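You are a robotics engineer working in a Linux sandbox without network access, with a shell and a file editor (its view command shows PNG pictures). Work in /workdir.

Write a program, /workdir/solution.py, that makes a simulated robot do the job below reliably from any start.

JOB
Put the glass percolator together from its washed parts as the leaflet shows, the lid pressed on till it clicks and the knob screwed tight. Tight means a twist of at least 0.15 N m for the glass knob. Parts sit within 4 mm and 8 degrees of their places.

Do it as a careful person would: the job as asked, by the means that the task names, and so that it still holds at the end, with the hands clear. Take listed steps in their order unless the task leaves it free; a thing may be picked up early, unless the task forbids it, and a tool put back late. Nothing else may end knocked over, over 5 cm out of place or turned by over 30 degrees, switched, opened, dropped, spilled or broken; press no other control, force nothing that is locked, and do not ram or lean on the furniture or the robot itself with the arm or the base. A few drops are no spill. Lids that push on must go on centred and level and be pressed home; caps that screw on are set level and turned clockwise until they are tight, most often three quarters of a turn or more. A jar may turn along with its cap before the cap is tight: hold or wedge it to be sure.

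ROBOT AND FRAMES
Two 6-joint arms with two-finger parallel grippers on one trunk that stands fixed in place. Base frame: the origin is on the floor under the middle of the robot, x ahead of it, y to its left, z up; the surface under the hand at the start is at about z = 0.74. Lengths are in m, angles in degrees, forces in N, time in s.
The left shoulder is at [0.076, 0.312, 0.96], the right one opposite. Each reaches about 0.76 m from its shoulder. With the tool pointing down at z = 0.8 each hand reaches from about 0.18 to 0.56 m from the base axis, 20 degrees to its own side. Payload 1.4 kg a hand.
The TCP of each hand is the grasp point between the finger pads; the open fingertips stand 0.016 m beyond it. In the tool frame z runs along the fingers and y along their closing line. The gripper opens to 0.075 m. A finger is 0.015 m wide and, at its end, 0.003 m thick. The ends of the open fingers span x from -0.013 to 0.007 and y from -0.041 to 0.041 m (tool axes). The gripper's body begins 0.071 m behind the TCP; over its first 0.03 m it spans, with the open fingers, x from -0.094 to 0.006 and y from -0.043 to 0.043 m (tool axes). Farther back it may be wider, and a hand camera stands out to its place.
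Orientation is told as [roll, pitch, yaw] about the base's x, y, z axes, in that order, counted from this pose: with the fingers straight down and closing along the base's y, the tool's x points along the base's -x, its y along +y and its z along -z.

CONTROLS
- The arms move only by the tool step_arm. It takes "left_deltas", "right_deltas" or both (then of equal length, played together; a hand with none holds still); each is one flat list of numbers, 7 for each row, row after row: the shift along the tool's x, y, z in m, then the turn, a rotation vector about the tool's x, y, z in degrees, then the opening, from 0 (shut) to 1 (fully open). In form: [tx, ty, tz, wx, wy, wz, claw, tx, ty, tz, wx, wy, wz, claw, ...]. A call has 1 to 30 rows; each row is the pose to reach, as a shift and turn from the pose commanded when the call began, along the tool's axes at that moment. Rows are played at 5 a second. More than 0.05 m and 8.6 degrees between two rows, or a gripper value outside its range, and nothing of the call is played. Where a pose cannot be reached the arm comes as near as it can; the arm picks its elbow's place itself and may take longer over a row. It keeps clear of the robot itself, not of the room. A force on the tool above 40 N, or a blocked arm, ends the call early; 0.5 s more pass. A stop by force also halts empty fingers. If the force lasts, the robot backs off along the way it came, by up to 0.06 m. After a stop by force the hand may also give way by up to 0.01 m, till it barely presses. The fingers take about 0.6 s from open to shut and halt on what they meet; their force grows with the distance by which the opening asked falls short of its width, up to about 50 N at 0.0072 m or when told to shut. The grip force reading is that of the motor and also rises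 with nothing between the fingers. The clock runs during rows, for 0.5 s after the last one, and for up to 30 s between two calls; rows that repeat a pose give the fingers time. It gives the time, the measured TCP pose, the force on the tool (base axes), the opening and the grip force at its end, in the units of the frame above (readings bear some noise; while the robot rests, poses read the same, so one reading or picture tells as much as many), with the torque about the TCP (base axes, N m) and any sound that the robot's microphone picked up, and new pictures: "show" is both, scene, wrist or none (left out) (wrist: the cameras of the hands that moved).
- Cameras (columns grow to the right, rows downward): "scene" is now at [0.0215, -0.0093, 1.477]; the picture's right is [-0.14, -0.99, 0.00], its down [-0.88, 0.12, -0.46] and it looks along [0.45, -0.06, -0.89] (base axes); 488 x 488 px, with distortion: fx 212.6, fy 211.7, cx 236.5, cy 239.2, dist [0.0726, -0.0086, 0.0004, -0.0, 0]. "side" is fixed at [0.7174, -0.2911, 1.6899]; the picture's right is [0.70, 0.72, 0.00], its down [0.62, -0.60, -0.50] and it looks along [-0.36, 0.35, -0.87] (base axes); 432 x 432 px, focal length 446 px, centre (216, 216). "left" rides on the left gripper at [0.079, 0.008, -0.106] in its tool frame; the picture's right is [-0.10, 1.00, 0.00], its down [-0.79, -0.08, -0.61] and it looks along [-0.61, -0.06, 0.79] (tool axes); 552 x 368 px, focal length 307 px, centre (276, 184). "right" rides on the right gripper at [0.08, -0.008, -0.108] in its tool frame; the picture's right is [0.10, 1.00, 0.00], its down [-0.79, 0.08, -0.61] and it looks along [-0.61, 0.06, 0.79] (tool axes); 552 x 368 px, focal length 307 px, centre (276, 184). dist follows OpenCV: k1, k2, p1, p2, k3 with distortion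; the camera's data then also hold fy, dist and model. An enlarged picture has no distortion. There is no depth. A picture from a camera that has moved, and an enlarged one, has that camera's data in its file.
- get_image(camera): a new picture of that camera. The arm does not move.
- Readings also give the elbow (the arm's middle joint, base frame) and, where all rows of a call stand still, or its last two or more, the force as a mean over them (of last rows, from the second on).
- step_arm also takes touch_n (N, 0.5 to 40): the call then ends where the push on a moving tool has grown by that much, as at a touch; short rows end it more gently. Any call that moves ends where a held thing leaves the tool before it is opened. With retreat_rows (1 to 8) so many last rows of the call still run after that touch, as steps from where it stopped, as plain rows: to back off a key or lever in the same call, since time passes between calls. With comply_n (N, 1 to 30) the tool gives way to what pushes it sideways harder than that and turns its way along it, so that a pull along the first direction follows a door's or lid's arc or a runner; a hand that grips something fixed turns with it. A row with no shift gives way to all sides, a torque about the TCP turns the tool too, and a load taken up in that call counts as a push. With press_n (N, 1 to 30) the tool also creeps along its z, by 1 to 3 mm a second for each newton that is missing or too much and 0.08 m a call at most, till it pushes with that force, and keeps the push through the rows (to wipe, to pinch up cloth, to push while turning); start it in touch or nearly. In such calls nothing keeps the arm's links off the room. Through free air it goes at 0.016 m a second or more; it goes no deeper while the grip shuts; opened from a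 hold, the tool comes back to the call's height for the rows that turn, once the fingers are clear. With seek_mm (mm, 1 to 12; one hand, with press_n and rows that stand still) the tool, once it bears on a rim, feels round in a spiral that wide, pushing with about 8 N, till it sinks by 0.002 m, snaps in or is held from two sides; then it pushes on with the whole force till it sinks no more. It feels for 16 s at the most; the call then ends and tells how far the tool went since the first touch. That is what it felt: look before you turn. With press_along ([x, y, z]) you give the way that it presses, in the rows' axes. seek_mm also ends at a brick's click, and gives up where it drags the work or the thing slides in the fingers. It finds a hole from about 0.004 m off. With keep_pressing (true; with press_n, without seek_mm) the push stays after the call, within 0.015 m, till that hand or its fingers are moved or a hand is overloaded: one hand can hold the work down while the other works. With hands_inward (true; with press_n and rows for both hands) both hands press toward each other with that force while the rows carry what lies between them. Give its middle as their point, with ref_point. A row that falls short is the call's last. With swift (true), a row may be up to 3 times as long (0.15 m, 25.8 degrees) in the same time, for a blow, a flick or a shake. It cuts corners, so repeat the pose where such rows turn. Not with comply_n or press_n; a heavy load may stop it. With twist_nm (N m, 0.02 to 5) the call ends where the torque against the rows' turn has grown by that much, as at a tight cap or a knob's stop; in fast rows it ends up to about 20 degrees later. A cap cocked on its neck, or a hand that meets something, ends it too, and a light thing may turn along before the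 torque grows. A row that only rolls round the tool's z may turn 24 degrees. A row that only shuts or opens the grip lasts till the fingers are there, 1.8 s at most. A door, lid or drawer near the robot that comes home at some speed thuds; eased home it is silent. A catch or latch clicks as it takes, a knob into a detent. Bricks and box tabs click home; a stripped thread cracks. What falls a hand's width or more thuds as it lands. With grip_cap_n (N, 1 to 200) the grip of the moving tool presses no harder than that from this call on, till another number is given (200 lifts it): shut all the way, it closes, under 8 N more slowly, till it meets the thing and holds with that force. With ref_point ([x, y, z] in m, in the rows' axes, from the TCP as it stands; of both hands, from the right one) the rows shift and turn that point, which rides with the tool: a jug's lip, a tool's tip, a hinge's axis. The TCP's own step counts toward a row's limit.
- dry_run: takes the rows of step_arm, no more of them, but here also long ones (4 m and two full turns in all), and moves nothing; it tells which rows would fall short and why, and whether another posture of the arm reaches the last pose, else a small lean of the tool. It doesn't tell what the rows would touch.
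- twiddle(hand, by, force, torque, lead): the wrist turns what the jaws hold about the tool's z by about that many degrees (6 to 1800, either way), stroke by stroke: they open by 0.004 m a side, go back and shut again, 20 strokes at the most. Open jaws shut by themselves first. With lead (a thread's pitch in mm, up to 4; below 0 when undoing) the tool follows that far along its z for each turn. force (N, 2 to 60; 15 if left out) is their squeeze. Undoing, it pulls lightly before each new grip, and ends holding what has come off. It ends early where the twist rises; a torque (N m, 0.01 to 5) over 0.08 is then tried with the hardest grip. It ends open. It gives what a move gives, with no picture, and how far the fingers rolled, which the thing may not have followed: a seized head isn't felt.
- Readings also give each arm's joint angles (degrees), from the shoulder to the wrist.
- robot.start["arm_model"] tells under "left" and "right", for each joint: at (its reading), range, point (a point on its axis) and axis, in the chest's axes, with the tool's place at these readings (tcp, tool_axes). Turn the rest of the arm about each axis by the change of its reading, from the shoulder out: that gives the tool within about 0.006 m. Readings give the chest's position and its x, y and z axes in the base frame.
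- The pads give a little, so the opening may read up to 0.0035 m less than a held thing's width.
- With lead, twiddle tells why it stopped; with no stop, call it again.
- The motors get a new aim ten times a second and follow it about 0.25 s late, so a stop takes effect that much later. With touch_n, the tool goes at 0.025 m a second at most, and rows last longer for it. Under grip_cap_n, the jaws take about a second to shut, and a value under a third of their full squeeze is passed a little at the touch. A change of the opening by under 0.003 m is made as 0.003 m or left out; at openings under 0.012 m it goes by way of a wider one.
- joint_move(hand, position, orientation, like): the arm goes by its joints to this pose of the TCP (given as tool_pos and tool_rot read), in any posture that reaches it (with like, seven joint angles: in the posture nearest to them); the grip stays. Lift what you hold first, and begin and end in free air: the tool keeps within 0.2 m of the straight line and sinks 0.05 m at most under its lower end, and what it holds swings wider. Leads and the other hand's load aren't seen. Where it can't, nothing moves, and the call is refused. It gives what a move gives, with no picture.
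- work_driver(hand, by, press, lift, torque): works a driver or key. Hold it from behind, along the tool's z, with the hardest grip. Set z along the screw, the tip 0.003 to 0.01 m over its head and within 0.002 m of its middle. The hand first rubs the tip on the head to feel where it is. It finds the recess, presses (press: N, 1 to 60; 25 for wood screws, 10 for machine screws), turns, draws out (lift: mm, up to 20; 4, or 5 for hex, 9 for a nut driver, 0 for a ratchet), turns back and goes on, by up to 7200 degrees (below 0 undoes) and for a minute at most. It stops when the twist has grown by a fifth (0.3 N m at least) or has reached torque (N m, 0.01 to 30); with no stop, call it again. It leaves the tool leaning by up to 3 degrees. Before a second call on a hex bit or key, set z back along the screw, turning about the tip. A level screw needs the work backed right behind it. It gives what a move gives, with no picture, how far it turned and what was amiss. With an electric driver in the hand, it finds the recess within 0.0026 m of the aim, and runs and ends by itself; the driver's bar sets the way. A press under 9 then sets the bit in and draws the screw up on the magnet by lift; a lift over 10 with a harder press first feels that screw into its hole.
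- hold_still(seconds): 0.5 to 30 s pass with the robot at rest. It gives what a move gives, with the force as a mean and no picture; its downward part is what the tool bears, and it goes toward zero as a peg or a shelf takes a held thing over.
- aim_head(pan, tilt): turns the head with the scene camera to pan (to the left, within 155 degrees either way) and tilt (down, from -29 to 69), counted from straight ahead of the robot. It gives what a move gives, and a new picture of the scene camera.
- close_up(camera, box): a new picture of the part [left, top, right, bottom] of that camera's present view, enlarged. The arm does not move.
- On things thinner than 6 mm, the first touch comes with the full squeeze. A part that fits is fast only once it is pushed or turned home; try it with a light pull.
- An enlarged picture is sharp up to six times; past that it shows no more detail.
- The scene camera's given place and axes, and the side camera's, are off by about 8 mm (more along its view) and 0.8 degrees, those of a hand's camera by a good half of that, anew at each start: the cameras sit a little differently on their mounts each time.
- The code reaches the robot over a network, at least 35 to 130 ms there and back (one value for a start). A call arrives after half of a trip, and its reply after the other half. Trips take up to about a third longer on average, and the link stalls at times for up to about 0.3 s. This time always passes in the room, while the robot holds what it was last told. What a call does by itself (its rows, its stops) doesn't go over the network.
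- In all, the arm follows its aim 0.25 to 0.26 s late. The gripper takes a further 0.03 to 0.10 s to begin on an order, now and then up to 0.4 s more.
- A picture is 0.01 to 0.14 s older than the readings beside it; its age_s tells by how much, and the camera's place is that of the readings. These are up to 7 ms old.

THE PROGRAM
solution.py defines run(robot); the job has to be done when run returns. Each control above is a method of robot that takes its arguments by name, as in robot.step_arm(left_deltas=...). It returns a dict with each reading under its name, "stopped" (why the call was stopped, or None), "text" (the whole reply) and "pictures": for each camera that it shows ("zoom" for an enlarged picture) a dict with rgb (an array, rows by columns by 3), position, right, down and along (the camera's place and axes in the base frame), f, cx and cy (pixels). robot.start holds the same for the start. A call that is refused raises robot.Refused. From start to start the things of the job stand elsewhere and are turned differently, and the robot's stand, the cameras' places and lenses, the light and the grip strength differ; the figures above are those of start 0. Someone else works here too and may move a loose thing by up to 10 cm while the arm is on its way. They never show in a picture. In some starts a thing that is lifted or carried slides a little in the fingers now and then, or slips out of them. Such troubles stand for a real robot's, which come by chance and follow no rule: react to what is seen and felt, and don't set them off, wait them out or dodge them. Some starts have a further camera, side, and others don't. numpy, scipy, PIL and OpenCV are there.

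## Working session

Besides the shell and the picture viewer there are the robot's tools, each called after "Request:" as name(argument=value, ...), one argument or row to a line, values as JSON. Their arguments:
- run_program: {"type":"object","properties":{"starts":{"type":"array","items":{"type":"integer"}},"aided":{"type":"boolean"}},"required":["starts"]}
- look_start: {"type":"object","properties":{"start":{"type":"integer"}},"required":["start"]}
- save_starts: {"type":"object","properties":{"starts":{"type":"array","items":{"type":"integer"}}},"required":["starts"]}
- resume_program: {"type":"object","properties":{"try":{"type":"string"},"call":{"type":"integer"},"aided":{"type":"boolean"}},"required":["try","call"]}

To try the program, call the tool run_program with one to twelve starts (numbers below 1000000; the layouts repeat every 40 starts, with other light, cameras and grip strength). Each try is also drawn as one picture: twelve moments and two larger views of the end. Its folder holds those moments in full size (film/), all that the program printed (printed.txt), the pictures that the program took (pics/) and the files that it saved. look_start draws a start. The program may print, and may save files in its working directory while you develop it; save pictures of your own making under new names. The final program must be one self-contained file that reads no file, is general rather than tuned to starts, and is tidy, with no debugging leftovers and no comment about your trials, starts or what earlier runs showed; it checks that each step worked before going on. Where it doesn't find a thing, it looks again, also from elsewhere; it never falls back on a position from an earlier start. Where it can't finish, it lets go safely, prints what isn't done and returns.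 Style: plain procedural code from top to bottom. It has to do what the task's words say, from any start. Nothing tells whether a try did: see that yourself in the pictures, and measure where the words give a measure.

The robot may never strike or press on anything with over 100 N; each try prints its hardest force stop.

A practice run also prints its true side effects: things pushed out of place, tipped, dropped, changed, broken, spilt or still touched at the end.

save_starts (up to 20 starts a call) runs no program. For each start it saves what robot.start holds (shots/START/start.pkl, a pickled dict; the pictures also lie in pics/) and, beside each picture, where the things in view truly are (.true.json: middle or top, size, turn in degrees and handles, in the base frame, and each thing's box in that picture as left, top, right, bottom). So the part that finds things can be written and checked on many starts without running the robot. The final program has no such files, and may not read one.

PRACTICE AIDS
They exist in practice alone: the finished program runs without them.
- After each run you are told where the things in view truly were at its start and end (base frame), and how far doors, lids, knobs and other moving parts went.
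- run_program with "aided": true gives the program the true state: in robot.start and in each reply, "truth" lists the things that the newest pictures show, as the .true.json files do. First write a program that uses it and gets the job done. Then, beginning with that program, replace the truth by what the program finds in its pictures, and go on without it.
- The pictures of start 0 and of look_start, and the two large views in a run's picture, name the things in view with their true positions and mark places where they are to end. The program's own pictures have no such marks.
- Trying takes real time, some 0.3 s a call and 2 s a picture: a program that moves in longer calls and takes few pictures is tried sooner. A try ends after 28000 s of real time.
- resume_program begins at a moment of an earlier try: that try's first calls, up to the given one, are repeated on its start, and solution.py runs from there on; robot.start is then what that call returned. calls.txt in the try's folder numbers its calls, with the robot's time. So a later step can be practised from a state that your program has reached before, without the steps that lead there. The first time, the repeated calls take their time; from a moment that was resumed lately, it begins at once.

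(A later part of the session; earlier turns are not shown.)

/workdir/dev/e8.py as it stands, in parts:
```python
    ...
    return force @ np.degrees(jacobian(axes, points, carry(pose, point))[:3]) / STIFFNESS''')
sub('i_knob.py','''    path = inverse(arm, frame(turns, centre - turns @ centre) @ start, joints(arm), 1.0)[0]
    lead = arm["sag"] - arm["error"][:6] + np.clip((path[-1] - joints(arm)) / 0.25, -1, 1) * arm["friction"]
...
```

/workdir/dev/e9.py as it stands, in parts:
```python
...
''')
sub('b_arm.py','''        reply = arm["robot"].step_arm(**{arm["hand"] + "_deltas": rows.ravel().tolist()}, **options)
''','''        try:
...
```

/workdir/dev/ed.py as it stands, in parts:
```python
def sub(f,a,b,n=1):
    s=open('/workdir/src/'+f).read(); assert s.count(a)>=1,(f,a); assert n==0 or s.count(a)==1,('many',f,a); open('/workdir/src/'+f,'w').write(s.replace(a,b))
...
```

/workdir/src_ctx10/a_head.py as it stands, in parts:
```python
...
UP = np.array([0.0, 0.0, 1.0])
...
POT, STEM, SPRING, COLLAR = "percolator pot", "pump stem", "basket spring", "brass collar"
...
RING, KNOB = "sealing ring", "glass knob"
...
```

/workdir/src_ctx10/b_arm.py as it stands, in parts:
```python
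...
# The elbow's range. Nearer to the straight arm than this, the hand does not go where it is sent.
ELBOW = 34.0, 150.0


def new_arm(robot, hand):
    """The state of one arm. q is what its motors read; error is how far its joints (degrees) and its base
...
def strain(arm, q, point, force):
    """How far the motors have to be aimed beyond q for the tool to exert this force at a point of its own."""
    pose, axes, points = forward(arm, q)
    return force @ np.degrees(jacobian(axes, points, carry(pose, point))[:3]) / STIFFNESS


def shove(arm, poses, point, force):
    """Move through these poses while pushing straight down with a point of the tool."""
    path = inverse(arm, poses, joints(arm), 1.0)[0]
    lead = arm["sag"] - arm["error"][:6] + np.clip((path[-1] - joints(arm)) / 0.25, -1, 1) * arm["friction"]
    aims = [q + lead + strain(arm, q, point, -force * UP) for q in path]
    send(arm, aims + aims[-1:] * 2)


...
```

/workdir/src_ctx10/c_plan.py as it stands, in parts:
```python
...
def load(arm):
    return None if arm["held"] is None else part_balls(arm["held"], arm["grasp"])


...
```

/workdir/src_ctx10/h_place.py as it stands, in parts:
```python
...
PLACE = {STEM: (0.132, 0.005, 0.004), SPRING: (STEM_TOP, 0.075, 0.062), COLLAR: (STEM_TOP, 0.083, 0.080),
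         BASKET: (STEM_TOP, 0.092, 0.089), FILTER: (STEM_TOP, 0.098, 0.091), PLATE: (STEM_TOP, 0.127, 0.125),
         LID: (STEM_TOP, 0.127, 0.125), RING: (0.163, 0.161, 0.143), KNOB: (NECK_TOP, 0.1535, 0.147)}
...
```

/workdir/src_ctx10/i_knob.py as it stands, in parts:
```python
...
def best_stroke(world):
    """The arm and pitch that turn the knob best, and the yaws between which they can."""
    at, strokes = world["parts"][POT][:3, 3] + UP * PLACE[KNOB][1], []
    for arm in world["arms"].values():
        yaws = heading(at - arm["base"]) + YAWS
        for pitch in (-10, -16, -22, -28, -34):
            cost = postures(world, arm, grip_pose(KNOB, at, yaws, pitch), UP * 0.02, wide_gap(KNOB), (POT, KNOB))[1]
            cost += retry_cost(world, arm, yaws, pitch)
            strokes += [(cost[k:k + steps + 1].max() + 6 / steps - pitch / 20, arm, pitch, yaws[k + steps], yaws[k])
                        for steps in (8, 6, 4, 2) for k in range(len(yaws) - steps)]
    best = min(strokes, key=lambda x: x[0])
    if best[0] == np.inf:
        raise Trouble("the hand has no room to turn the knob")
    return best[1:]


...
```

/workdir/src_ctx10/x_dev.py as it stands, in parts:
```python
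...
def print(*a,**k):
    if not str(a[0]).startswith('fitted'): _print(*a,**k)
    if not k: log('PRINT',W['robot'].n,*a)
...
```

```bash
cd /workdir; cat src/c_plan.py src/g_pick.py
```

```text
# ---------------------------------------------------------------- keeping clear

# Balls (x, y, z, radius in mm, tool frame) that fill one finger, y counted from its pad, and the hand.
FINGER_BALLS = np.array([[-10, 2, 12, 4], [-3, 2, 12, 4], [3, 2, 12, 4], [0, 4, 0, 7], [-10, 4, 0, 7], [-19, 4, 0, 7],
                         [-3, 7, -18, 10], [-18, 7, -18, 10], [-33, 7, -18, 10], [-8, 11, -42, 14], [-32, 11, -42, 14],
                         [-56, 11, -42, 14], [-82, 12, -55, 13]]) / 1000
HAND_BALLS = np.array([[x, y, -82, 25] for x in (-73, -44, -15) for y in (-25, 25)]
                      + [[-44, 0, -120, 35], [-44, 0, -160, 35], [10, 0, -110, 12], [45, 0, -110, 12], [83, 0, -116, 22]]) / 1000
PLATFORM = np.array([[-0.2, -0.43, 0.798], [0.155, 0.43, 0.848]])
BOARD = np.array([[-0.085, -0.032, 0], [0.085, 0.032, 0.014]])
BLOCKS = 0.05


def body_balls(arm, q, gap, held=None):
    """Centres and radii of the balls that fill the hand, what it holds, and the arm from the elbow on."""
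    pose, _, points = forward(arm, q)
    finger = FINGER_BALLS + [0, gap / 2, 0, 0]
    own = np.vstack([finger, finger * [1, -1, 1, 1], HAND_BALLS] + ([] if held is None else [held]))
    wrist, elbow, bend = carry(pose, np.array([[-0.044, 0, -0.165]]))[..., 0, :], points[..., 2, :], points[..., 3, :]
    links = [wrist + (points[..., 4, :] - wrist) * share for share in (0, 0.9, 1.8)]
    links += [bend + (elbow - bend) * share for share in (0, 0.25, 0.5, 0.75)]
    return np.concatenate([carry(pose, own[:, :3]), np.stack(links, -2)], -2), np.r_[own[:, 3], np.full(len(links), 0.04)]


def part_balls(name, pose):
    """Balls that fill a part at this pose."""
    radius, height = SIZE[name]
    size = min(height / 2, radius, 0.008)
    rim = [[*(level(a)[:2] * (radius - size)), size, size] for a in range(0, 360, 30)]
    balls = np.array(rim + [[0, 0, z, size] for z in np.arange(size, height, 0.015)])
    return np.c_[carry(pose, balls[:, :3]), balls[:, 3]]


def posts(world, skip=()):
    """What stands on the table, as upright cylinders: x, y, radius and the height of the top."""
    out = [[0.0, 0.0, 0.0, 0.0]]
    for name, pose in world["parts"].items():
        radius, height = SIZE[name]
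        if name in skip:
            continue
        if name == POT:
            top = 0.181 if KNOB in world["stack"] else 0.158 if LID in world["stack"] else 0.147
            out += [[*pose[:2, 3], radius, pose[2, 3] + 0.142], [*pose[:2, 3], 0.02, pose[2, 3] + top]]
        elif name == STEM and pose[2, 2] > 0.9:
            out += [[*pose[:2, 3], 0.008, pose[2, 3] + height], [*pose[:2, 3], radius, pose[2, 3] + 0.015]]
        else:
            ends = carry(pose, np.outer(np.linspace(0, height, 5), UP))
            out += [[x, y, radius, z + radius * np.hypot(*pose[:2, 2])] for x, y, z in ends[0 if pose[2, 2] < 0.9 else 4:]]
    if POT in world["parts"]:
        pot = world["parts"][POT]
        for reach, radius, top in ((0.06, 0.012, 0.122), (0.082, 0.014, 0.122), (-0.06, 0.014, 0.135)):
            out.append([*carry(pot, np.array([reach, 0, 0]))[:2], radius, TABLE + top])
    return np.array(out)


def box_corners(box):
    return box[np.indices((2, 2, 2)).reshape(3, -1).T, np.arange(3)]


def box_distance(points, low, high):
    beyond = np.maximum(low - points, points - high)
    return np.linalg.norm(np.maximum(beyond, 0), axis=-1) + np.minimum(beyond.max(-1), 0)


def post_distance(points, stand):
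    aside = np.linalg.norm(points[..., None, :2] - stand[:, :2], axis=-1) - stand[:, 2]
    above = points[..., None, 2] - stand[:, 3]
    return (np.hypot(np.maximum(aside, 0), np.maximum(above, 0)) + np.minimum(np.maximum(aside, above), 0)).min(-1)


def clearance(world, arm, q, gap, held=None, skip=(), mind_other=False):
    """For each set of joint angles the least distance to the things on the table and to the robot itself."""
    centres, radii = body_balls(arm, q, gap, held)
    other, own = arm["other"], carry(np.linalg.inv(arm["drift"]), centres)
    trunk = np.array([[0, 0, 0.05, 1.6], [*arm["base"][:2], 0.047, 1.01], [*other["base"][:2], 0.05, 1.25]])
    room = np.minimum(post_distance(own, trunk), box_distance(own, *PLATFORM)) - world["margin"]
    room = np.minimum(room, post_distance(centres, posts(world, skip)))
    for pose, low, high in world["boxes"]:
        room = np.minimum(room, box_distance(carry(np.linalg.inv(pose), centres), low, high))
    # The table is no hindrance to the fingers and what they hold.
    rest = np.r_[np.zeros(2 * len(FINGER_BALLS)), np.ones(len(HAND_BALLS)), np.zeros(0 if held is None else len(held)), np.ones(7)]
    room = np.minimum(room, centres[..., 2] - TABLE + 0.04 * (1 - rest))
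    if world["board"] is not None:
        on_board = any(world["parts"][name][2, 3] > TABLE + 0.01 for name in skip if name in world["parts"])
        above = box_distance(carry(np.linalg.inv(world["board"]), centres), *BOARD)
        room = np.minimum(room, above + 0.04 * (1 - rest) * on_board)
    if mind_other:
        far, far_radii = (x[2 * len(FINGER_BALLS) - 1:] for x in body_balls(other, joints(other), other["gap"]))
        room = np.minimum(room, (np.linalg.norm(centres[..., None, :] - far, axis=-1) - far_radii - 0.02).min(-1))
    return (room - radii).min(-1)


def crowding(room):
    """The cost of having only so much room."""
    return np.where(room > -0.004, (np.maximum(0.02 - room, 0) / 0.008) ** 2, np.inf)


def load(arm):
    return None if arm["held"] is None else part_balls(arm["held"], arm["grasp"])


def raised(arm, q, heights, reaches):
    """Postures above this one: at each height, and drawn in to each reach."""
    pose = forward(arm, q)[0]
    out = pose[:3, 3] - arm["base"]
    goals = [frame(pose[:3, :3], np.r_[arm["base"][:2] + out[:2] * min(1, reach / np.hypot(*out[:2])), max(z, pose[2, 3])])
             for z in heights for reach in reaches]
    return inverse(arm, np.array(goals), q)[0]


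def travel(world, arm, goal, gap=None, skip=()):
    """Move to these joint angles by the shortest of some ways that keeps clear of everything."""
    gap = arm["gap"] if gap is None else gap
    width = arm["opening"] if arm["held"] else max(gap, arm["opening"])
    start = joints(arm)
    heights, reaches = (0.82, 0.87, 0.92, 0.97, 1.02, 1.06), (0.8, 0.42, 0.3)
    ups, downs = raised(arm, start, heights, reaches), raised(arm, goal, heights, reaches)
    ways = [[start, start, goal, goal]] + [[start, a, b, goal] for a, b in zip(ups, downs)]
    ways += [[start, a, goal, goal] for a in ups] + [[start, start, b, goal] for b in downs]
    ways = np.array(ways)
    samples = np.concatenate([np.linspace(ways[:, k], ways[:, k + 1], n) for k, n in enumerate((8, 24, 8))])
    tips = forward(arm, samples)[0][..., :3, 3]
    length = np.linalg.norm(np.diff(tips, axis=0), axis=-1).sum(0)
    best, best_cost = None, np.inf
    for k in np.argsort(length):
        if length[k] > best_cost:
            break
        room = clearance(world, arm, samples[:, k], width, load(arm), skip, True)
        ends = [room[i] + 0.25 * np.linalg.norm(tips[:, k] - tips[i, k], axis=1) for i in (0, -1)]
        lack = np.maximum(np.minimum(np.minimum(*ends), 0.035) - room, 0).max()
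        if length[k] + 40 * lack < best_cost:
            best, best_cost, best_lack = ways[k], length[k] + 40 * lack, lack
    if best_lack > 0.025:
        raise Trouble("there is no clear way for the %s arm" % arm["hand"])
    glide(arm, best[1:], gap)


def park(world, arm):
    """Fold the arm away to its own side, out of the head camera's view."""
    side = 1 if arm["hand"] == "left" else -1
    goal = frame(attitude(75 * side, 0), np.r_[(arm["base"] + 0.2 * level(75 * side))[:2], 0.99])
    q = inverse(arm, goal)[0]
    if np.abs(q - joints(arm)).max() > 8:
        travel(world, arm, q)



# ---------------------------------------------------------------- taking a part

# The part's width where it is gripped, how high above its underside the fingertips go, and the squeeze in N.
GRIP = {STEM: (0.0078, 0.095, 30), SPRING: (0.013, 0.004, 10), COLLAR: (0.020, 0.0015, 20), BASKET: (0.0124, 0.024, 30),
        FILTER: (0.021, 0.006, 20), PLATE: (0.0176, 0.004, 20), LID: (0.028, 0.0195, 40), RING: (0.0045, -0.005, 12),
        KNOB: (0.038, 0.004, 30)}
GOOD = {POT: 0.42, STEM: 0.3, SPRING: 0.25, COLLAR: 0.45, BASKET: 0.45, FILTER: 0.55, PLATE: 0.45, LID: 0.45, RING: 0.55, KNOB: 0.35}
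# For a part that has tipped over: the tilts at which it rests, where along its axis it is gripped and its width there,
# and from how far askew it falls into the next better rest.
TIPPED = {STEM: ((100,), 0.095, 0.0078, 22), SPRING: ((90,), 0.009, 0.013, 15), COLLAR: ((90,), 0.0045, 0.020, 45),
          BASKET: ((90, 180), 0.018, 0.060, 28), FILTER: ((131, 180), 0.001, 0.053, 65),
          PLATE: ((148, 180), 0.001, 0.059, 72), RING: ((24,), 0, 0.0045, 90), KNOB: ((90, 180), 0.010, 0.038, 25)}
PAD, TIP = np.array([-0.001, 0, 0.011]), FINGER_OUTLINE[2] * [1, 0, 1] / 1000
RING_WALL = 0.0174
POT_BODY = np.array([[0.046, 0], [0.046, 0.13], [0, 0.13]])
YAWS = np.arange(-105, 106, 15.0)


def standing(pose):
    return pose[2, 2] > 0.8


def heart(name):
    """The point on the part's axis round which the most of it lies."""
    return UP * min(SIZE[name][1] / 2, 0.018)


def lowest(name, rot):
    """How far the part reaches down from its origin when it is turned like this."""
    profile = MODELS[name]["profile"] if name != SPRING else np.array([[0.0065, 0], [0.0065, 0.018]])
    return (profile @ [-np.hypot(*rot[:2, 2]), rot[2, 2]]).min()


def resting(name, at, yaw, tilt):
    """The pose of a part that rests with its heart over that point and its top tilted toward that yaw."""
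    rot = Rotation.from_euler("yz", [tilt, yaw], degrees=True).as_matrix()
    return frame(rot, at - np.r_[(rot @ heart(name))[:2], lowest(name, rot)])


def foot(name, pose, yaw=0.0):
    """The point that a grip of the part is reckoned from: the middle of its underside, if it stands."""
    ground = pose[2, 3] + lowest(name, pose[:3, :3])
    if name == RING:
        # On its blocks the ring has room beneath it. It is gripped a little inside of its wall's middle,
        # so that it can only tip toward the far side.
        wall = pose[2, 3] - RING_WALL * level(yaw - 90) @ pose[:3, 2]
        ground = -np.inf if ground > TABLE + 0.016 else ground - 0.0005
        return np.r_[(pose[:3, 3] + 0.001 * level(yaw + 90))[:2], max(wall, ground - GRIP[name][1])]
    if standing(pose) or name not in TIPPED:
        return pose[:3, 3]
    at = carry(pose, UP * TIPPED[name][1])
    return np.r_[at[:2], max(at[2] - 0.007, ground + 0.0015) - GRIP[name][1]]


def grip_pose(name, at, yaw, pitch):
    """The tool's pose that grips the part when it stands at that point."""
    rot = attitude(yaw, pitch)
    pos = at - rot @ (PAD + [0.002, RING_WALL, 0] if name == RING else PAD)
    pos[..., 2] = at[..., 2] + GRIP[name][1] - (rot[..., 2, :] @ FINGER_OUTLINE[1:3].T / 1000).min(-1)
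    return frame(rot, pos)


def wide_gap(name, stands=True):
    return GRIP[name][0] + (0.014 if name in (BASKET, RING) else 0.02) if stands else min(TIPPED[name][2] + 0.02, FULL_GAP)


def stand_off(name, at):
    """From where the hand comes to a part: from above, and from the front where the part is close to the robot."""
    return UP * (0.06 if name == STEM else 0.045) + level(0) * np.clip(0.26 - at[..., :1], 0, 0.04)


def postures(world, arm, goals, away, gap, skip):
    """Joint angles for these tool poses, and a cost for each: it has to be reached, also so far away, with room round it."""
    shape, cost = goals.shape[:-2], np.full(goals.shape[:-2], np.inf)
    q, high = np.zeros(shape + (6,)), np.zeros(shape + (6,))
    ok = np.hypot(*np.moveaxis(carry(goals, np.array([[-0.044, 0, -0.17]]))[..., 0, :2] - arm["base"][:2], -1, 0)) < 0.6
    for poses, out in ((goals, q), (shifted(goals, away), high)):
        if ok.any():
            out[ok], miss = inverse(arm, poses[ok], None if out is q else q[ok])
            ok[ok] = miss < 0.001
    if ok.any():
        room = np.minimum(clearance(world, arm, q[ok], gap, None, skip), clearance(world, arm, high[ok], gap, None, skip))
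        straight = np.maximum(ELBOW[0] + 18 - np.minimum(q[ok][:, 2], high[ok][:, 2]), 0)
        cost[ok] = np.abs(q[ok][:, 5]) / 100 + (straight / 9) ** 2 + crowding(room)
    return q, cost


def vantage(world, arm, goals, points, aside, gap):
    """Joint angles from which the hand's camera takes in these points and so much round them, with few of them behind
    the hand or the pot: for the first of these tool poses that will do, or for one that is farther back or leans less."""
    poses, cost = [], []
    for rank, goal in enumerate(goals):
        for back in (0, 0.025, 0.05, 0.08):
            for lean in (0, 10, 20):
                poses.append(frame(turn(goal[:3, 1] * np.radians(lean)) @ goal[:3, :3], goal[:3, 3] - back * np.cross(goal[:3, 1], UP)))
                cost.append(rank / len(goals) + back / 0.06 + lean / 15)
    q, miss = inverse(arm, np.array(poses))
    around = (points[:, None] + aside * level(np.arange(0, 360, 90))).reshape(-1, 3)
    own = [carry(arm["grasp"], MODELS[arm["held"]]["at"])] if arm["held"] else []
    hulls = [ConvexHull(corners).equations for corners in hand_bodies(gap) + own]
    for k, pose in enumerate(poses):
        uv = project(dict(arm["lens"], camera=pose @ arm["mount"]), around)[0]
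        hidden = np.any([behind_hull(planes, carry(np.linalg.inv(pose), points), arm["mount"][:3, 3]) for planes in hulls], 0)
        if POT in world["parts"]:
            pot = world["parts"][POT][:3, 3]
            hidden |= behind_solid(POT_BODY, points - pot, carry(pose, arm["mount"][:3, 3]) - pot)
        cost[k] += min(np.maximum(np.maximum(-uv, uv - arm["lens"]["size"]), 0).max() / 15, 20) + 12 * hidden.mean() ** 2
    cost += np.minimum(crowding(clearance(world, arm, q, gap, load(arm))), 50) + 1000 * (miss > 0.002)
    if cost.min() > 50:
        raise Trouble("the %s hand has no room to look" % arm["hand"])
    return q[cost.argmin()]


def spun(pose, angles):
    return [pose @ frame(turn(UP * np.radians(angle)), np.zeros(3)) for angle in angles]


def locate_spring(pose, pic, aside):
    """The spring's turns are all alike, so it fits nearly as well farther away and tilted: try such poses as well."""
    m = MODELS[SPRING]
    found = locate(m, spun(pose, range(0, 360, 30)), pic, aside, aside, spin=20)
    for _ in range(2):
        middle, axis = carry(found[0], heart(SPRING)), found[0][:3, 2]
        way = unit(middle - pic["camera"][:3, 3])
        deeper = np.linspace(-0.01, 0.01, 5)[:, None]
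        rots = turn(11 * deeper * np.sign(way @ axis) * unit(np.cross(way, axis)))
        guesses = frame(rots, middle + deeper * way - rots @ middle) @ found[0]
        best = locate(m, [each for guess in guesses for each in spun(guess, (-35, 0, 35))], pic, 0.002, 0, 16, spin=20)
        if best[1] < found[1] + 0.01:
            break
        found = best
    return found


def look(arm, name, pose, aside, solids=()):
    """Find the part near that pose in a new picture. Gives its pose, the share of it that was found, and the covariance."""
    m = MODELS[name]
    pic = snap(arm, carry(pose, m["at"][m["at"][:, 2] > 0.1] if name == POT else m["at"]), aside + 0.003)
    pic["solids"] = solids
    if name == SPRING:
        return locate_spring(pose, pic, aside)
    found = locate(m, [pose], pic, aside, aside)
    if aside > 0.01 and found[1] < GOOD[name] + 0.15:
        middle = carry(pose, m["at"].mean(0))
        rots = turn(level(np.arange(0, 360, 45)) * np.radians(4))
        again = locate(m, frame(rots, middle - rots @ middle) @ pose, pic, aside, aside, 8)
        return max(found, again, key=lambda x: x[1])
    # Of two fits that are about as good, the one that is nearer to what was expected is kept.
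    near = fit(m, pose, [pic], (0.01, 0.01, 0.01, 6, 6, 0.01), reaches=(4, 3, 2, 2))
    return near if near[1] > found[1] - 0.05 else found


def look_tipped(arm, name, at, aside):
    """Find the part near that point in any of the ways in which it can rest."""
    pic = snap(arm, at[None] + heart(name), aside + max(SIZE[name]))
    yaws = range(0, 180 if name == SPRING else 360, 5 if name == STEM else 10)
    poses = [resting(name, at, yaw, tilt) for tilt in (0, *TIPPED[name][0]) for yaw in (yaws if tilt % 180 else [0])]
    if name == SPRING:
        poses = [each for pose in poses for each in spun(pose, (0, 90, 180, 270))]
    return locate(MODELS[name], poses, pic, aside, 0, 12, spin=30 if name == SPRING else 0.01)


def reach(arm, goal, **options):
    """Move the tool in a straight line to that pose, or as near to it as the joints allow."""
    now = tool_pose(arm)
    share = np.linspace(0, 1, 2 + int(np.linalg.norm(goal[:3, 3] - now[:3, 3]) / 0.012))[1:, None]
    line = frame(turn(share * turn_of(goal[:3, :3] @ now[:3, :3].T)) @ now[:3, :3], now[:3, 3] + share * (goal[:3, 3] - now[:3, 3]))
    path, miss = inverse(arm, line, joints(arm), 1.0)
    if miss.max() > 0.015:
        raise Trouble("the %s hand does not reach so far" % arm["hand"])
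    glide(arm, path, **options)


def rise(arm, by, **options):
    reach(arm, shifted(tool_pose(arm), UP * by), **options)


def settle(arm, point, goal, aside, deep):
    """Bring a point that rides with the tool to the goal, within so much aside and so much in height."""
    for _ in range(3):
        miss = goal - carry(tool_pose(arm), point)
        if np.hypot(*miss[:2]) < aside and abs(miss[2]) < deep:
            break
        tolerance = np.array([aside * 80, deep * 110, 9, aside * 150, 9, 9])
        creep(arm, way_to(arm, point, goal, [0, 1, 3]), tolerance)


def check_grip(arm):
    """See how the part lies in the fingers."""
    name = arm["held"]
    if arm["opening"] < GRIP[name][0] * 0.6 - 0.002:
        raise Trouble("the %s is not in the fingers" % name)
    pose, score, _ = look(arm, name, tool_pose(arm) @ arm["grasp"], 0.004)
    if score < GOOD[name] + 0.08:
        pose, score, _ = max((pose, score, _), look(arm, name, tool_pose(arm) @ arm["grasp"], 0.02), key=lambda x: x[1])
    if score < GOOD[name] * 0.7:
        raise Trouble("the %s is not to be seen in the fingers" % name)
    arm["grasp"] = np.linalg.inv(tool_pose(arm)) @ pose


def on_table(arm, name, pose):
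    """A fit that puts the part well under the table's top has the wrong scale: bring it up along the line of sight."""
    under = TABLE - pose[2, 3] - lowest(name, pose[:3, :3])
    sight = carry(pose, heart(name)) - carry(tool_pose(arm), arm["mount"][:3, 3])
    return shifted(pose, sight * under / sight[2]) if under > 0.011 else pose


def sight(world, arm, name):
    """Find the part from where the hand is about to take it, and note where it stands or lies."""
    pose, rough = world["parts"][name], name in world["rough"]
    aside = unsure(arm, pose[:3, 3]) + 0.008 * rough
    seen, score, cov = look(arm, name, pose, aside)
    if name in TIPPED and score < GOOD[name] + 0.2 * rough:
        at = carry(pose, heart(name))
        tipped = look_tipped(arm, name, np.r_[at[:2], rests_on(world, None, at)], aside)
        seen, score, cov = tipped if tipped[1] > score + 0.03 else (seen, score, cov)
    if score < GOOD[name]:
        world["not at"].append((name, pose[:3, 3]))
        del world["parts"][name]
        distrust(arm)
        raise Trouble("the %s is not where it was" % name)
    if min(seen[2, 2], pose[2, 2]) > 0.98:
        seen = learn(arm, seen, cov, pose[:3, 3], 12 if rough else 3)
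    world["parts"][name] = on_table(arm, name, seen)
    world["rough"].discard(name)
    return world["parts"][name]


def sight_again(arm, name, pose):
    """Find the part from close by. Near the robot its platform may hide half of it."""
    seen, score, _ = look(arm, name, pose, 0.006)
    if score < GOOD[name] + 0.15:
        wider = look(arm, name, pose, 0.015)
        seen, score, _ = wider if wider[1] > score + 0.03 else (seen, score, _)
    if score < GOOD[name] * (0.85 if pose[0, 3] > 0.24 else 0.5):
        raise Trouble("the %s is not under the hand" % name)
    return on_table(arm, name, seen)


def grip(arm, name, pose):
    """Shut the fingers on the part that is at this pose. They draw it to their middle."""
    set_gap(arm, 0, grip_cap_n=GRIP[name][2])
    send(arm, [arm["aim"]] * 3)
    grasp = np.linalg.inv(tool_pose(arm)) @ pose
    centring = RING_WALL * (name == RING) - carry(grasp, UP * (GRIP[name][1] + 0.006))[1]
    arm["held"], arm["grasp"] = name, shifted(grasp, [0, centring, 0])


def pick(world, arm, name, yaw, pitch):
    """Take the part and lift it. Gives False, with nothing touched, if it turns out to lie otherwise than was thought,
    or too far away."""
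    before = world["parts"][name]
    at, gap = foot(name, before, yaw), wide_gap(name, standing(before))
    above = shifted(grip_pose(name, at, yaw, pitch), stand_off(name, at))
    points, wider = carry(before, MODELS[name]["at"][::9]), min(gap + 0.015, FULL_GAP)
    world["failed"].append((arm["hand"], yaw, pitch))
    travel(world, arm, vantage(world, arm, [above], points, unsure(arm, at) / 2, wider), wider)
    seen = sight(world, arm, name)
    if standing(seen) != standing(before) or not standing(seen) and angle_between(seen[:3, 2], before[:3, 2]) > 30:
        world["failed"].pop()
        return False
    if 0.25 < np.hypot(*seen[:2, 2]) and not standing(seen):
        yaw += (heading(seen[:3, 2]) - yaw + 90) % 180 - 90
    goal = grip_pose(name, foot(name, seen, yaw), yaw, pitch)
    if inverse(arm, goal, joints(arm), 1.0)[1] > 0.002:
        return False
    above = shifted(goal, stand_off(name, at))
    if np.linalg.norm(above - tool_pose(arm)) > 0.2 or np.hypot(*(above - tool_pose(arm))[:2, 3]) > 0.015:
        reach(arm, above)
    for height in (SIZE[name][1] - GRIP[name][1] + 0.005 if standing(seen) else 0.02, 0):
        goal = shifted(grip_pose(name, foot(name, seen, yaw), yaw, pitch), UP * height)
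        reach(arm, goal, gap=gap, pace=0.5, free=height > 0)
        if height == 0:
            settle(arm, PAD, carry(goal, PAD), 0.001, 0.003)
        seen = sight_again(arm, name, seen)
    goal = grip_pose(name, foot(name, seen, yaw), yaw, pitch)
    settle(arm, PAD, carry(goal, PAD), 0.001 if name == RING else 0.0015, 0.0015)
    grip(arm, name, seen)
    del world["parts"][name]
    world["not at"], world["over pot"] = [], None
    rise(arm, 0.015, pace=0.5)
    reach(arm, shifted(goal, stand_off(name, at)))
    check_grip(arm)
    world["failed"] = []
    return True


def let_go(arm, gap):
    set_gap(arm, gap)
    arm["held"] = None


def put_down(world, arm, at, yaw, pitch):
    """Set the held part on the table at that point."""
    name, rot = arm["held"], attitude(yaw, pitch)
    axis = rot @ arm["grasp"][:3, 2]
    if abs(axis[2]) > 0.8:
        askew = turn_of(swing(axis, UP * np.sign(axis[2])))
        rot = turn(askew * min(1, np.radians(5) / np.linalg.norm(askew))) @ rot
    held = frame(rot, np.zeros(3)) @ arm["grasp"]
    low = min(held[2, 3] + lowest(name, held[:3, :3]), (FINGER_OUTLINE @ rot[2]).min() / 1000)
    goal = frame(rot, at - np.r_[carry(held, heart(name))[:2], low])
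    travel(world, arm, inverse(arm, shifted(goal, UP * 0.03))[0])
    reach(arm, shifted(goal, UP * -0.003), pace=0.3, free=False)
    note("down", name)
    held = tool_pose(arm) @ arm["grasp"]
    let_go(arm, min(arm["opening"] + (0.014 if name in (BASKET, RING) else 0.02), FULL_GAP))
    tilt = min(angle_between(held[:3, 2], way) for way in ((UP, -UP) if name in (SPRING, COLLAR) else (UP,)))
    rest = 0 if name not in TIPPED or tilt < TIPPED[name][3] + 10 else TIPPED[name][0][0]
    world["parts"][name] = resting(name, np.r_[carry(held, heart(name))[:2], TABLE], heading(held[:3, 2]), rest)
    world["rough"].add(name)
    world["over pot"] = None
    rise(arm, max(0.04, TABLE + max(SIZE[name]) + 0.035 - tool_pose(arm)[2, 3]), pace=0.5)
```

```bash
cd /workdir; python3 - <<'E'
import sys; sys.path.insert(0,'dev')
from ed import *
sub('b_arm.py','''    aims = [q + lead + strain(arm, q, point, -force * UP) for q in path]
''','''    force = min(force, (MOST_LAG - (path[-1] + lead - arm["q"])[1]) / strain(arm, path[-1], point, -UP)[1])
    aims = [q + lead + strain(arm, q, point, -force * UP) for q in path]
''')
sub('b_arm.py','''ELBOW = 34.0, 150.0
''','''ELBOW = 34.0, 150.0
# A shoulder that trails its aim by much more than this counts as blocked, and the move is stopped.
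MOST_LAG = 10.0
''')
sub('i_knob.py','''    """The arm and pitch that turn the knob best, and the yaws between which they can."""
    at, strokes = world["parts"][POT][:3, 3] + UP * PLACE[KNOB][1], []
    for arm in world["arms"].values():
''','''    """The arm and pitch that turn the knob best, and the yaws between which they can.
    An arm that has begun goes on, since only it knows what the loose knob feels like."""
    at, strokes = world["parts"][POT][:3, 3] + UP * PLACE[KNOB][1], []
    for arm in [arm for arm in world["arms"].values() if len(arm["idle"]) > 4] or world["arms"].values():
''')
E
grep -n "MOST_LAG" src/*.py; sed -n '/ 423 route/,/ 494 down/p' runs/055_start62/log.txt | cut -c1-200; awk '$1>=423 && $1<=480' runs/055_start62/moves.txt | cut -c1-250 | sed 's/sag.*//; s/aim \[[^]]*\]//'; python3 dev/pv.py 055_start62 ring 4
```

```text
src/b_arm.py:10:MOST_LAG = 10.0
src/b_arm.py:199:    force = min(force, (MOST_LAG - (path[-1] + lead - arm["q"])[1]) / strain(arm, path[-1], point, -UP)[1])
  423 route ring cost=4.9 left=0.0 yaw=-3.36 pitch=20.0 goal=[ 0.25  0.    0.74 57.68 20.  ]
   look sealing ring s0.90 d [-1.05 -1.79  1.46] tilt [ 0.99 -0.5 ]
   look sealing ring s0.84 d [-0.27  0.86  0.15] tilt [ 0.77 -0.02]
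   look sealing ring s0.33 d [-0.79 -1.18  8.28] tilt [-1.35  1.51]
   look sealing ring s0.42 d [  2.22   2.65 -19.73] tilt [-4.68 -1.95]
   look sealing ring s0.17 d [ 2.04 -3.2  -5.13] tilt [-15.56   2.41]
   look sealing ring s0.18 d [ 11.26  -1.01 -22.35] tilt [-15.57   0.63]
PRINT 477 sealing ring: the sealing ring is not to be seen in the fingers
  MOVED 478 draining board [0.194, 0.145, 0.75] [0.187, 0.158, 0.75] -92.0 -90.0 0
  478 trouble ring  true-pot [-192.8    99.78] z 37 tilt 55 | bel [-192.87  106.72   31.89] F [ 0.  1. -1.]
survey {'pot': [-1.0, -6.0, 0.0], 'knob': [-3.0, -9.0, 0.0]}
  494 down ring  true-pot [-150.8  -476.22] z -2 tilt 66 | bel [-153.28 -469.88   -3.  ] F [-0.  0. -0.]
424 r pick>travel>travel>glide n27  q [51.46 58.49 60.46 76.27 72.57 56.11] tcp [235.   74.6 818.1] F [-1. -0.  0.] 
426 r pick>pick>reach>glide n10  q [55.33 55.91 75.27 64.67 71.49 59.71] tcp [191.6  68.8 779.3] F [-1. -2. -1.] 
428 r pick>pick>reach>glide n5  q [55.39 56.44 75.27 63.25 71.51 59.81] tcp [193.3  71.9 774.1] F [-1. -2.  1.] 
429 r pick>pick>settle>creep n3  q [55.41 56.43 75.3  63.18 71.5  59.8 ] tcp [193.2  72.2 774. ] F [0. 0. 0.] 
430 r pick>pick>settle>creep n3  q [55.42 56.4  75.3  63.1  71.49 59.8 ] tcp [193.3  72.5 774.1] F [-1. -0.  1.] 
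431 r pick>pick>settle>creep n3  q [55.49 56.42 75.28 62.87 71.51 59.8 ] tcp [193.4  73.4 773.8] F [-1. -2.  2.] 
432 r pick>pick>settle>creep n3  q [55.51 56.43 75.28 62.86 71.5  59.81] tcp [193.3  73.5 773.7] F [-0. -2.  2.] 
433 r pick>pick>settle>creep n3  q [55.52 56.47 75.25 62.87 71.48 59.81] tcp [193.2  73.5 773.6] F [-1. -1.  2.] 
434 r pick>pick>settle>creep n3  q [55.43 56.41 75.3  62.79 71.49 59.8 ] tcp [193.9  73.4 773.7] F [-2. -1.  0.] 
435 r pick>pick>settle>creep n3  q [55.51 56.51 75.19 62.89 71.5  59.8 ] tcp [193.4  73.6 773.5] F [-0. -0.  2.] 
436 r pick>pick>settle>creep n3  q [55.45 56.55 75.1  62.98 71.49 59.81] tcp [193.8  73.5 773.6] F [-1. -2.  2.] 
437 r pick>pick>settle>creep n3  q [55.58 56.54 75.11 62.89 71.48 59.81] tcp [193.1  74.1 773.5] F [-0. -1.  2.] 
438 r pick>pick>settle>creep n3  q [55.53 56.53 75.18 62.77 71.39 59.81] tcp [193.3  74.2 773.4] F [ 0. -1.  1.] 
439 r pick>pick>settle>creep n3  q [55.55 56.61 75.1  62.89 71.38 59.8 ] tcp [193.   74.1 773.2] F [-0. -1.  2.] 
442 r pick>pick>settle>creep n3  q [54.47 57.67 74.6  62.92 68.47 59.4 ] tcp [194.1  75.2 772.1] F [ 0. -4.  8.] 
443 r pick>pick>settle>creep n3  q [55.07 57.86 74.22 62.68 68.39 59.3 ] tcp [191.4  78.8 771.6] F [ 0. -0.  6.] 
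444 r pick>pick>settle>creep n3  q [55.19 57.81 74.28 62.48 68.4  59.4 ] tcp [190.9  79.7 771.6] F [ 1. -0.  7.] 
445 r pick>pick>settle>creep n3  q [55.2  57.84 74.24 62.51 68.41 59.4 ] tcp [190.8  79.7 771.5] F [ 1. -2.  7.] 
446 r pick>pick>settle>creep n3  q [55.32 57.84 74.21 62.39 68.4  59.4 ] tcp [190.4  80.5 771.4] F [ 0. -0.  7.] 
447 r pick>pick>settle>creep n3  q [55.31 57.88 74.17 62.48 68.39 59.4 ] tcp [190.3  80.3 771.4] F [2. 0. 7.] 
448 r pick>pick>settle>creep n3  q [55.33 57.88 74.18 62.49 68.39 59.4 ] tcp [190.1  80.3 771.4] F [ 2. -0.  7.] 
449 r pick>pick>settle>creep n3  q [55.42 57.84 74.29 62.27 68.4  59.41] tcp [189.7  80.8 771.1] F [2. 1. 7.] 
450 r pick>pick>settle>creep n3  q [55.34 57.91 74.27 62.27 68.29 59.41] tcp [190.   80.7 770.9] F [ 3. -0.  7.] 
451 r pick>pick>settle>creep n3  q [55.38 57.93 74.28 62.26 68.28 59.41] tcp [189.6  80.7 770.7] F [2. 0. 7.] 
452 r pick>pick>settle>creep n3  q [53.83 59.23 73.77 62.85 64.3  59.21] tcp [190.9  80.2 770.8] F [-1. -3.  7.] 
453 r pick>pick>settle>creep n3  q [54.17 59.33 73.52 62.8  64.38 59.2 ] tcp [189.5  82.  770.6] F [-0. -2.  6.] 
454 r pick>pick>settle>creep n3  q [54.2  59.39 73.4  62.91 64.4  59.2 ] tcp [189.3  82.1 770.6] F [-0. -2.  6.] 
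455 r pick>pick>settle>creep n3  q [54.18 59.59 73.1  63.2  64.4  59.2 ] tcp [189.5  82.1 770.4] F [ 0. -1.  6.] 
456 r pick>pick>settle>creep n3  q [54.21 59.58 73.13 63.14 64.39 59.19] tcp [189.3  82.2 770.3] F [ 1. -0.  5.] 
457 r pick>pick>settle>creep n3  q [54.17 59.58 73.17 63.09 64.4  59.2 ] tcp [189.5  82.1 770.1] F [ 1. -1.  5.] 
458 r pick>pick>settle>creep n3  q [54.24 59.57 73.18 63.09 64.48 59.2 ] tcp [189.2  82.1 770. ] F [ 0. -2.  5.] 
459 r pick>pick>settle>creep n3  q [54.13 59.63 73.11 63.19 64.5  59.2 ] tcp [189.9  81.7 769.9] F [ 0. -0.  5.] 
460 r pick>pick>settle>creep n3  q [54.23 59.63 73.1  63.18 64.6  59.2 ] tcp [189.4  81.8 769.7] F [ 0. -1.  4.] 
461 r pick>pick>settle>creep n3  q [54.15 59.66 73.09 63.11 64.77 59.2 ] tcp [190.4  81.5 769.2] F [-1. -2.  4.] 
462 r pick>pick>settle>creep n3  q [52.73 61.14 72.62 63.7  60.8  59.1 ] tcp [191.   80.9 768.5] F [-0. -1.  4.] 
463 r pick>pick>settle>creep n3  q [52.73 61.09 72.69 63.59 60.79 59.1 ] tcp [191.   81.  768.5] F [1. 0. 6.] 
464 r pick>pick>settle>creep n3  q [52.79 61.07 72.7  63.56 60.82 59.1 ] tcp [190.7  81.3 768.5] F [1. 0. 6.] 
465 r pick>pick>settle>creep n3  q [52.71 61.09 72.68 63.59 60.79 59.1 ] tcp [191.2  81.  768.5] F [-0.  0.  4.] 
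466 r pick>pick>settle>creep n3  q [52.74 61.09 72.63 63.63 60.89 59.1 ] tcp [191.2  81.1 768.5] F [0. 1. 5.] 
467 r pick>pick>settle>creep n3  q [52.83 61.12 72.59 63.68 60.89 59.1 ] tcp [190.6  81.3 768.5] F [-3. -1.  4.] 
468 r pick>pick>settle>creep n3  q [52.67 61.49 71.9  64.41 60.87 59.1 ] tcp [191.6  81.  768.7] F [-1. -3.  5.] 
469 r pick>pick>settle>creep n3  q [52.79 61.39 72.08 64.19 60.9  59.1 ] tcp [190.9  81.3 768.7] F [1. 1. 5.] 
470 r pick>pick>settle>creep n3  q [52.85 61.46 71.99 64.31 60.87 59.1 ] tcp [190.4  81.4 768.6] F [0. 1. 5.] 
471 r pick>pick>settle>creep n3  q [52.72 61.41 72.04 64.23 60.9  59.09] tcp [191.4  81.1 768.7] F [0. 1. 5.] 
472 r pick>pick>grip>set_gap n3  q [52.64 61.51 71.77 64.86 60.49 59.01] tcp [190.8  80.8 770.3] F [ 0.  0. -0.] 
473 r advance>pick>pick>grip n3  q [52.64 61.51 71.77 64.86 60.49 59.01] tcp [190.8  80.8 770.3] F [0. 0. 0.] 
474 r pick>rise>reach>glide n6  q [52.55 60.35 71.29 67.01 60.47 59.  ] tcp [190.7  80.  782. ] F [ 1.  2. -1.] 
475 r pick>pick>reach>glide n8  q [51.31 60.84 59.73 74.91 72.11 55.5 ] tcp [237.2  77.  802.1] F [ 0.  1. -1.] 
479 r finish_step>back_off>back_off>glide n20  q [48.98 48.28 51.89 86.9  71.77 55.21] tcp [256.7  76.  930.7] F [1. 0. 0.] 
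```

View /workdir/tmp/a.png

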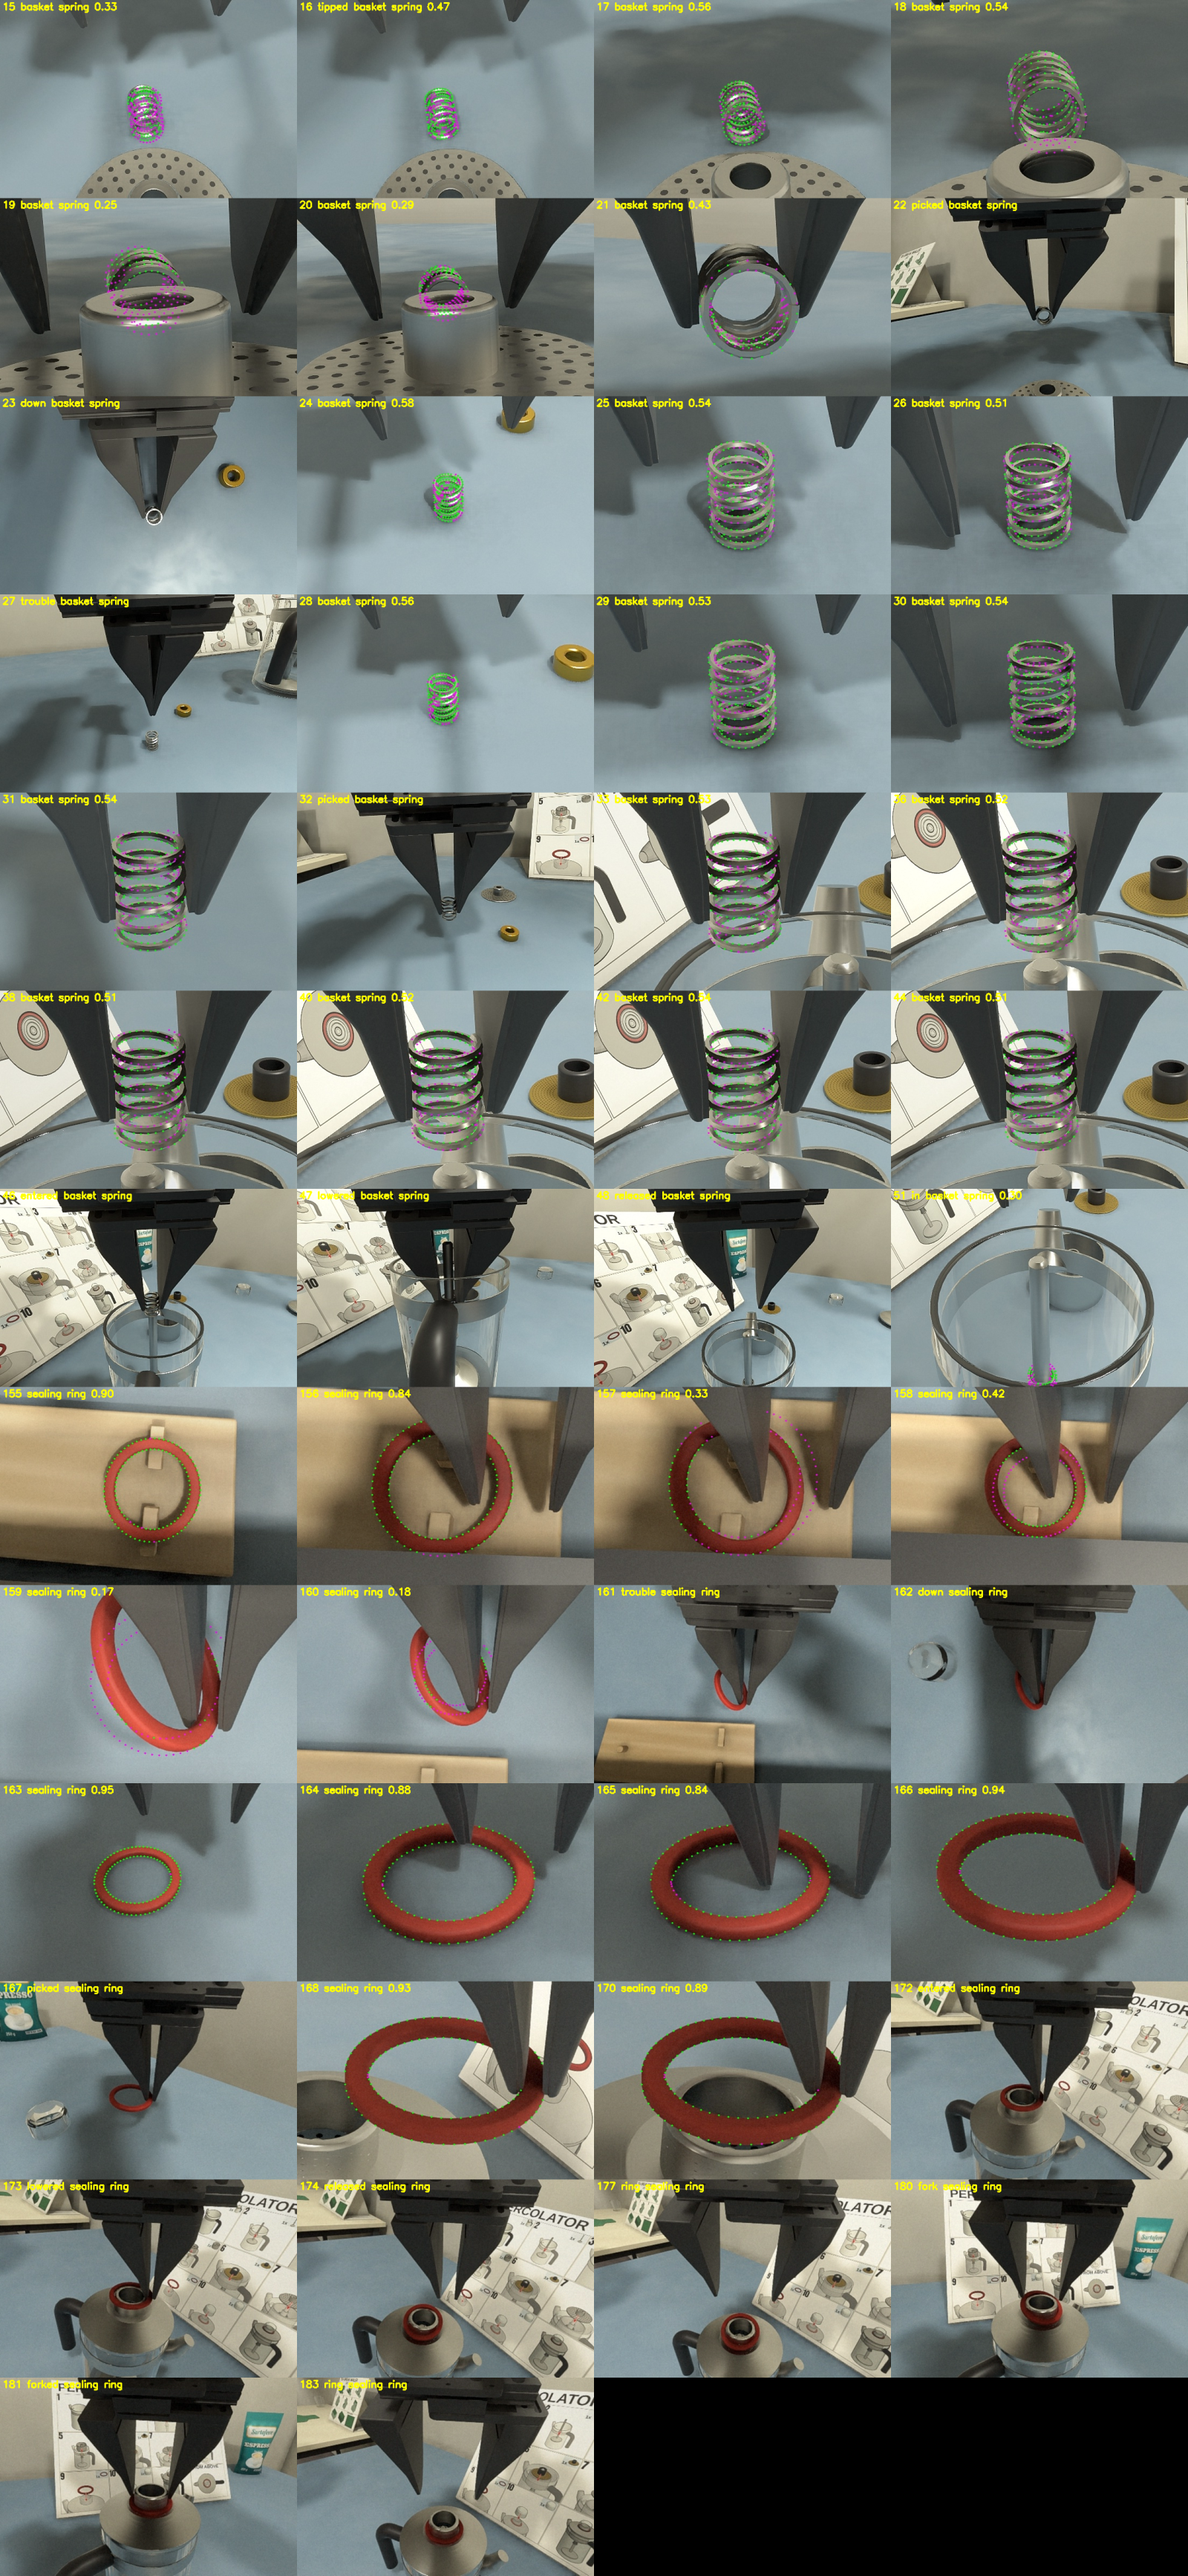

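```bash
cd /workdir; python3 - <<'E'
import pickle,glob
t,tr=pickle.load(open('runs/055_start62/tiles.pkl','rb'))
for n,v in tr.items(): print(n,v['centre'],v.get('size'),v['yaw'],v['tilt'],v['foot_top_z'])
E
grep -n "BLOCKS\|boxes\|\"board\"" src/*.py
```

```text
percolator pot [0.432, 0.005, 0.806] [0.165, 0.09, 0.133] 114.0 0 [0.74, 0.873]
pump stem [0.292, 0.005, 0.811] [0.056, 0.056, 0.142] -104.0 0 [0.74, 0.882]
basket spring [0.573, 0.22, 0.746] [0.014, 0.013, 0.018] -52.0 90 [0.74, 0.753]
brass collar [0.422, 0.186, 0.744] [0.02, 0.019, 0.009] 36.0 0 [0.74, 0.749]
coffee basket [0.485, -0.148, 0.758] [0.06, 0.06, 0.036] 164.0 0 [0.74, 0.776]
mesh filter [0.52, -0.29, 0.75] [0.053, 0.053, 0.02] 19.0 0 [0.74, 0.76]
spreader plate [0.536, 0.194, 0.748] [0.06, 0.06, 0.015] -87.0 0 [0.74, 0.755]
sealing ring [0.192, 0.095, 0.762] [0.04, 0.04, 0.004] -92.0 0 [0.76, 0.763]
pot lid [0.218, -0.368, 0.756] [0.092, 0.092, 0.032] 172.0 0 [0.74, 0.772]
glass knob [0.364, -0.414, 0.754] [0.038, 0.038, 0.028] 144.0 0 [0.74, 0.768]
draining board [0.194, 0.145, 0.75] [0.17, 0.064, 0.021] -92.0 0 [0.74, 0.761]
src/c_plan.py:12:BLOCKS = 0.05
src/c_plan.py:79:    for pose, low, high in world["boxes"]:
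src/c_plan.py:84:    if world["board"] is not None:
src/c_plan.py:86:        above = box_distance(carry(np.linalg.inv(world["board"]), centres), *BOARD)
src/f_survey.py:92:    boxes, eye = [], pic["camera"][:3, 3] * [1, 1, 0]
src/f_survey.py:109:        boxes.append((pose, np.array([0, span.min() - 0.015, -0.02]), np.array([0.15, span.max() + 0.015, 0.29])))
src/f_survey.py:111:    return boxes
src/f_survey.py:131:    if world["board"] is None or name == POT:
src/f_survey.py:133:    x, y, _ = np.abs(carry(np.linalg.inv(world["board"]), at))
src/f_survey.py:134:    if name == RING and np.hypot(x - BLOCKS, y) < 0.014:
src/f_survey.py:214:    if world["board"] is not None:
src/f_survey.py:215:        corners = carry(world["board"], box_corners(BOARD) * [1.05, 1.15, 1])
src/f_survey.py:269:    world["boxes"] = standing_things(pic)
src/f_survey.py:270:    world["board"] = find_board(pic)
src/j_route.py:24:    if name == RING and world["board"] is not None:
src/j_route.py:25:        x, y, _ = np.moveaxis(np.abs(carry(np.linalg.inv(world["board"]), carry(goals, PAD[None])[..., 0, :])), -1, 0)
src/j_route.py:26:        cost += 6 * np.maximum(1 - (np.hypot(x - BLOCKS, np.maximum(y - 0.028, 0)) / RING_WALL) ** 2, 0) ** 2
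src/j_route.py:35:    if world["board"] is not None:
src/j_route.py:36:        room = np.minimum(room, box_distance(carry(np.linalg.inv(world["board"]), spots), *BOARD))
src/j_route.py:37:    for pose, low, high in world["boxes"]:
src/k_main.py:174:    return {"robot": robot, "arms": arms, "parts": {}, "stack": {}, "rough": set(), "boxes": [], "board": None,
src/x_collect.py:15:    world={'arms':arms,'parts':{},'boxes':[]}
src/x_survey.py:15:    world={'arms':arms,'parts':{},'boxes':[]}
```

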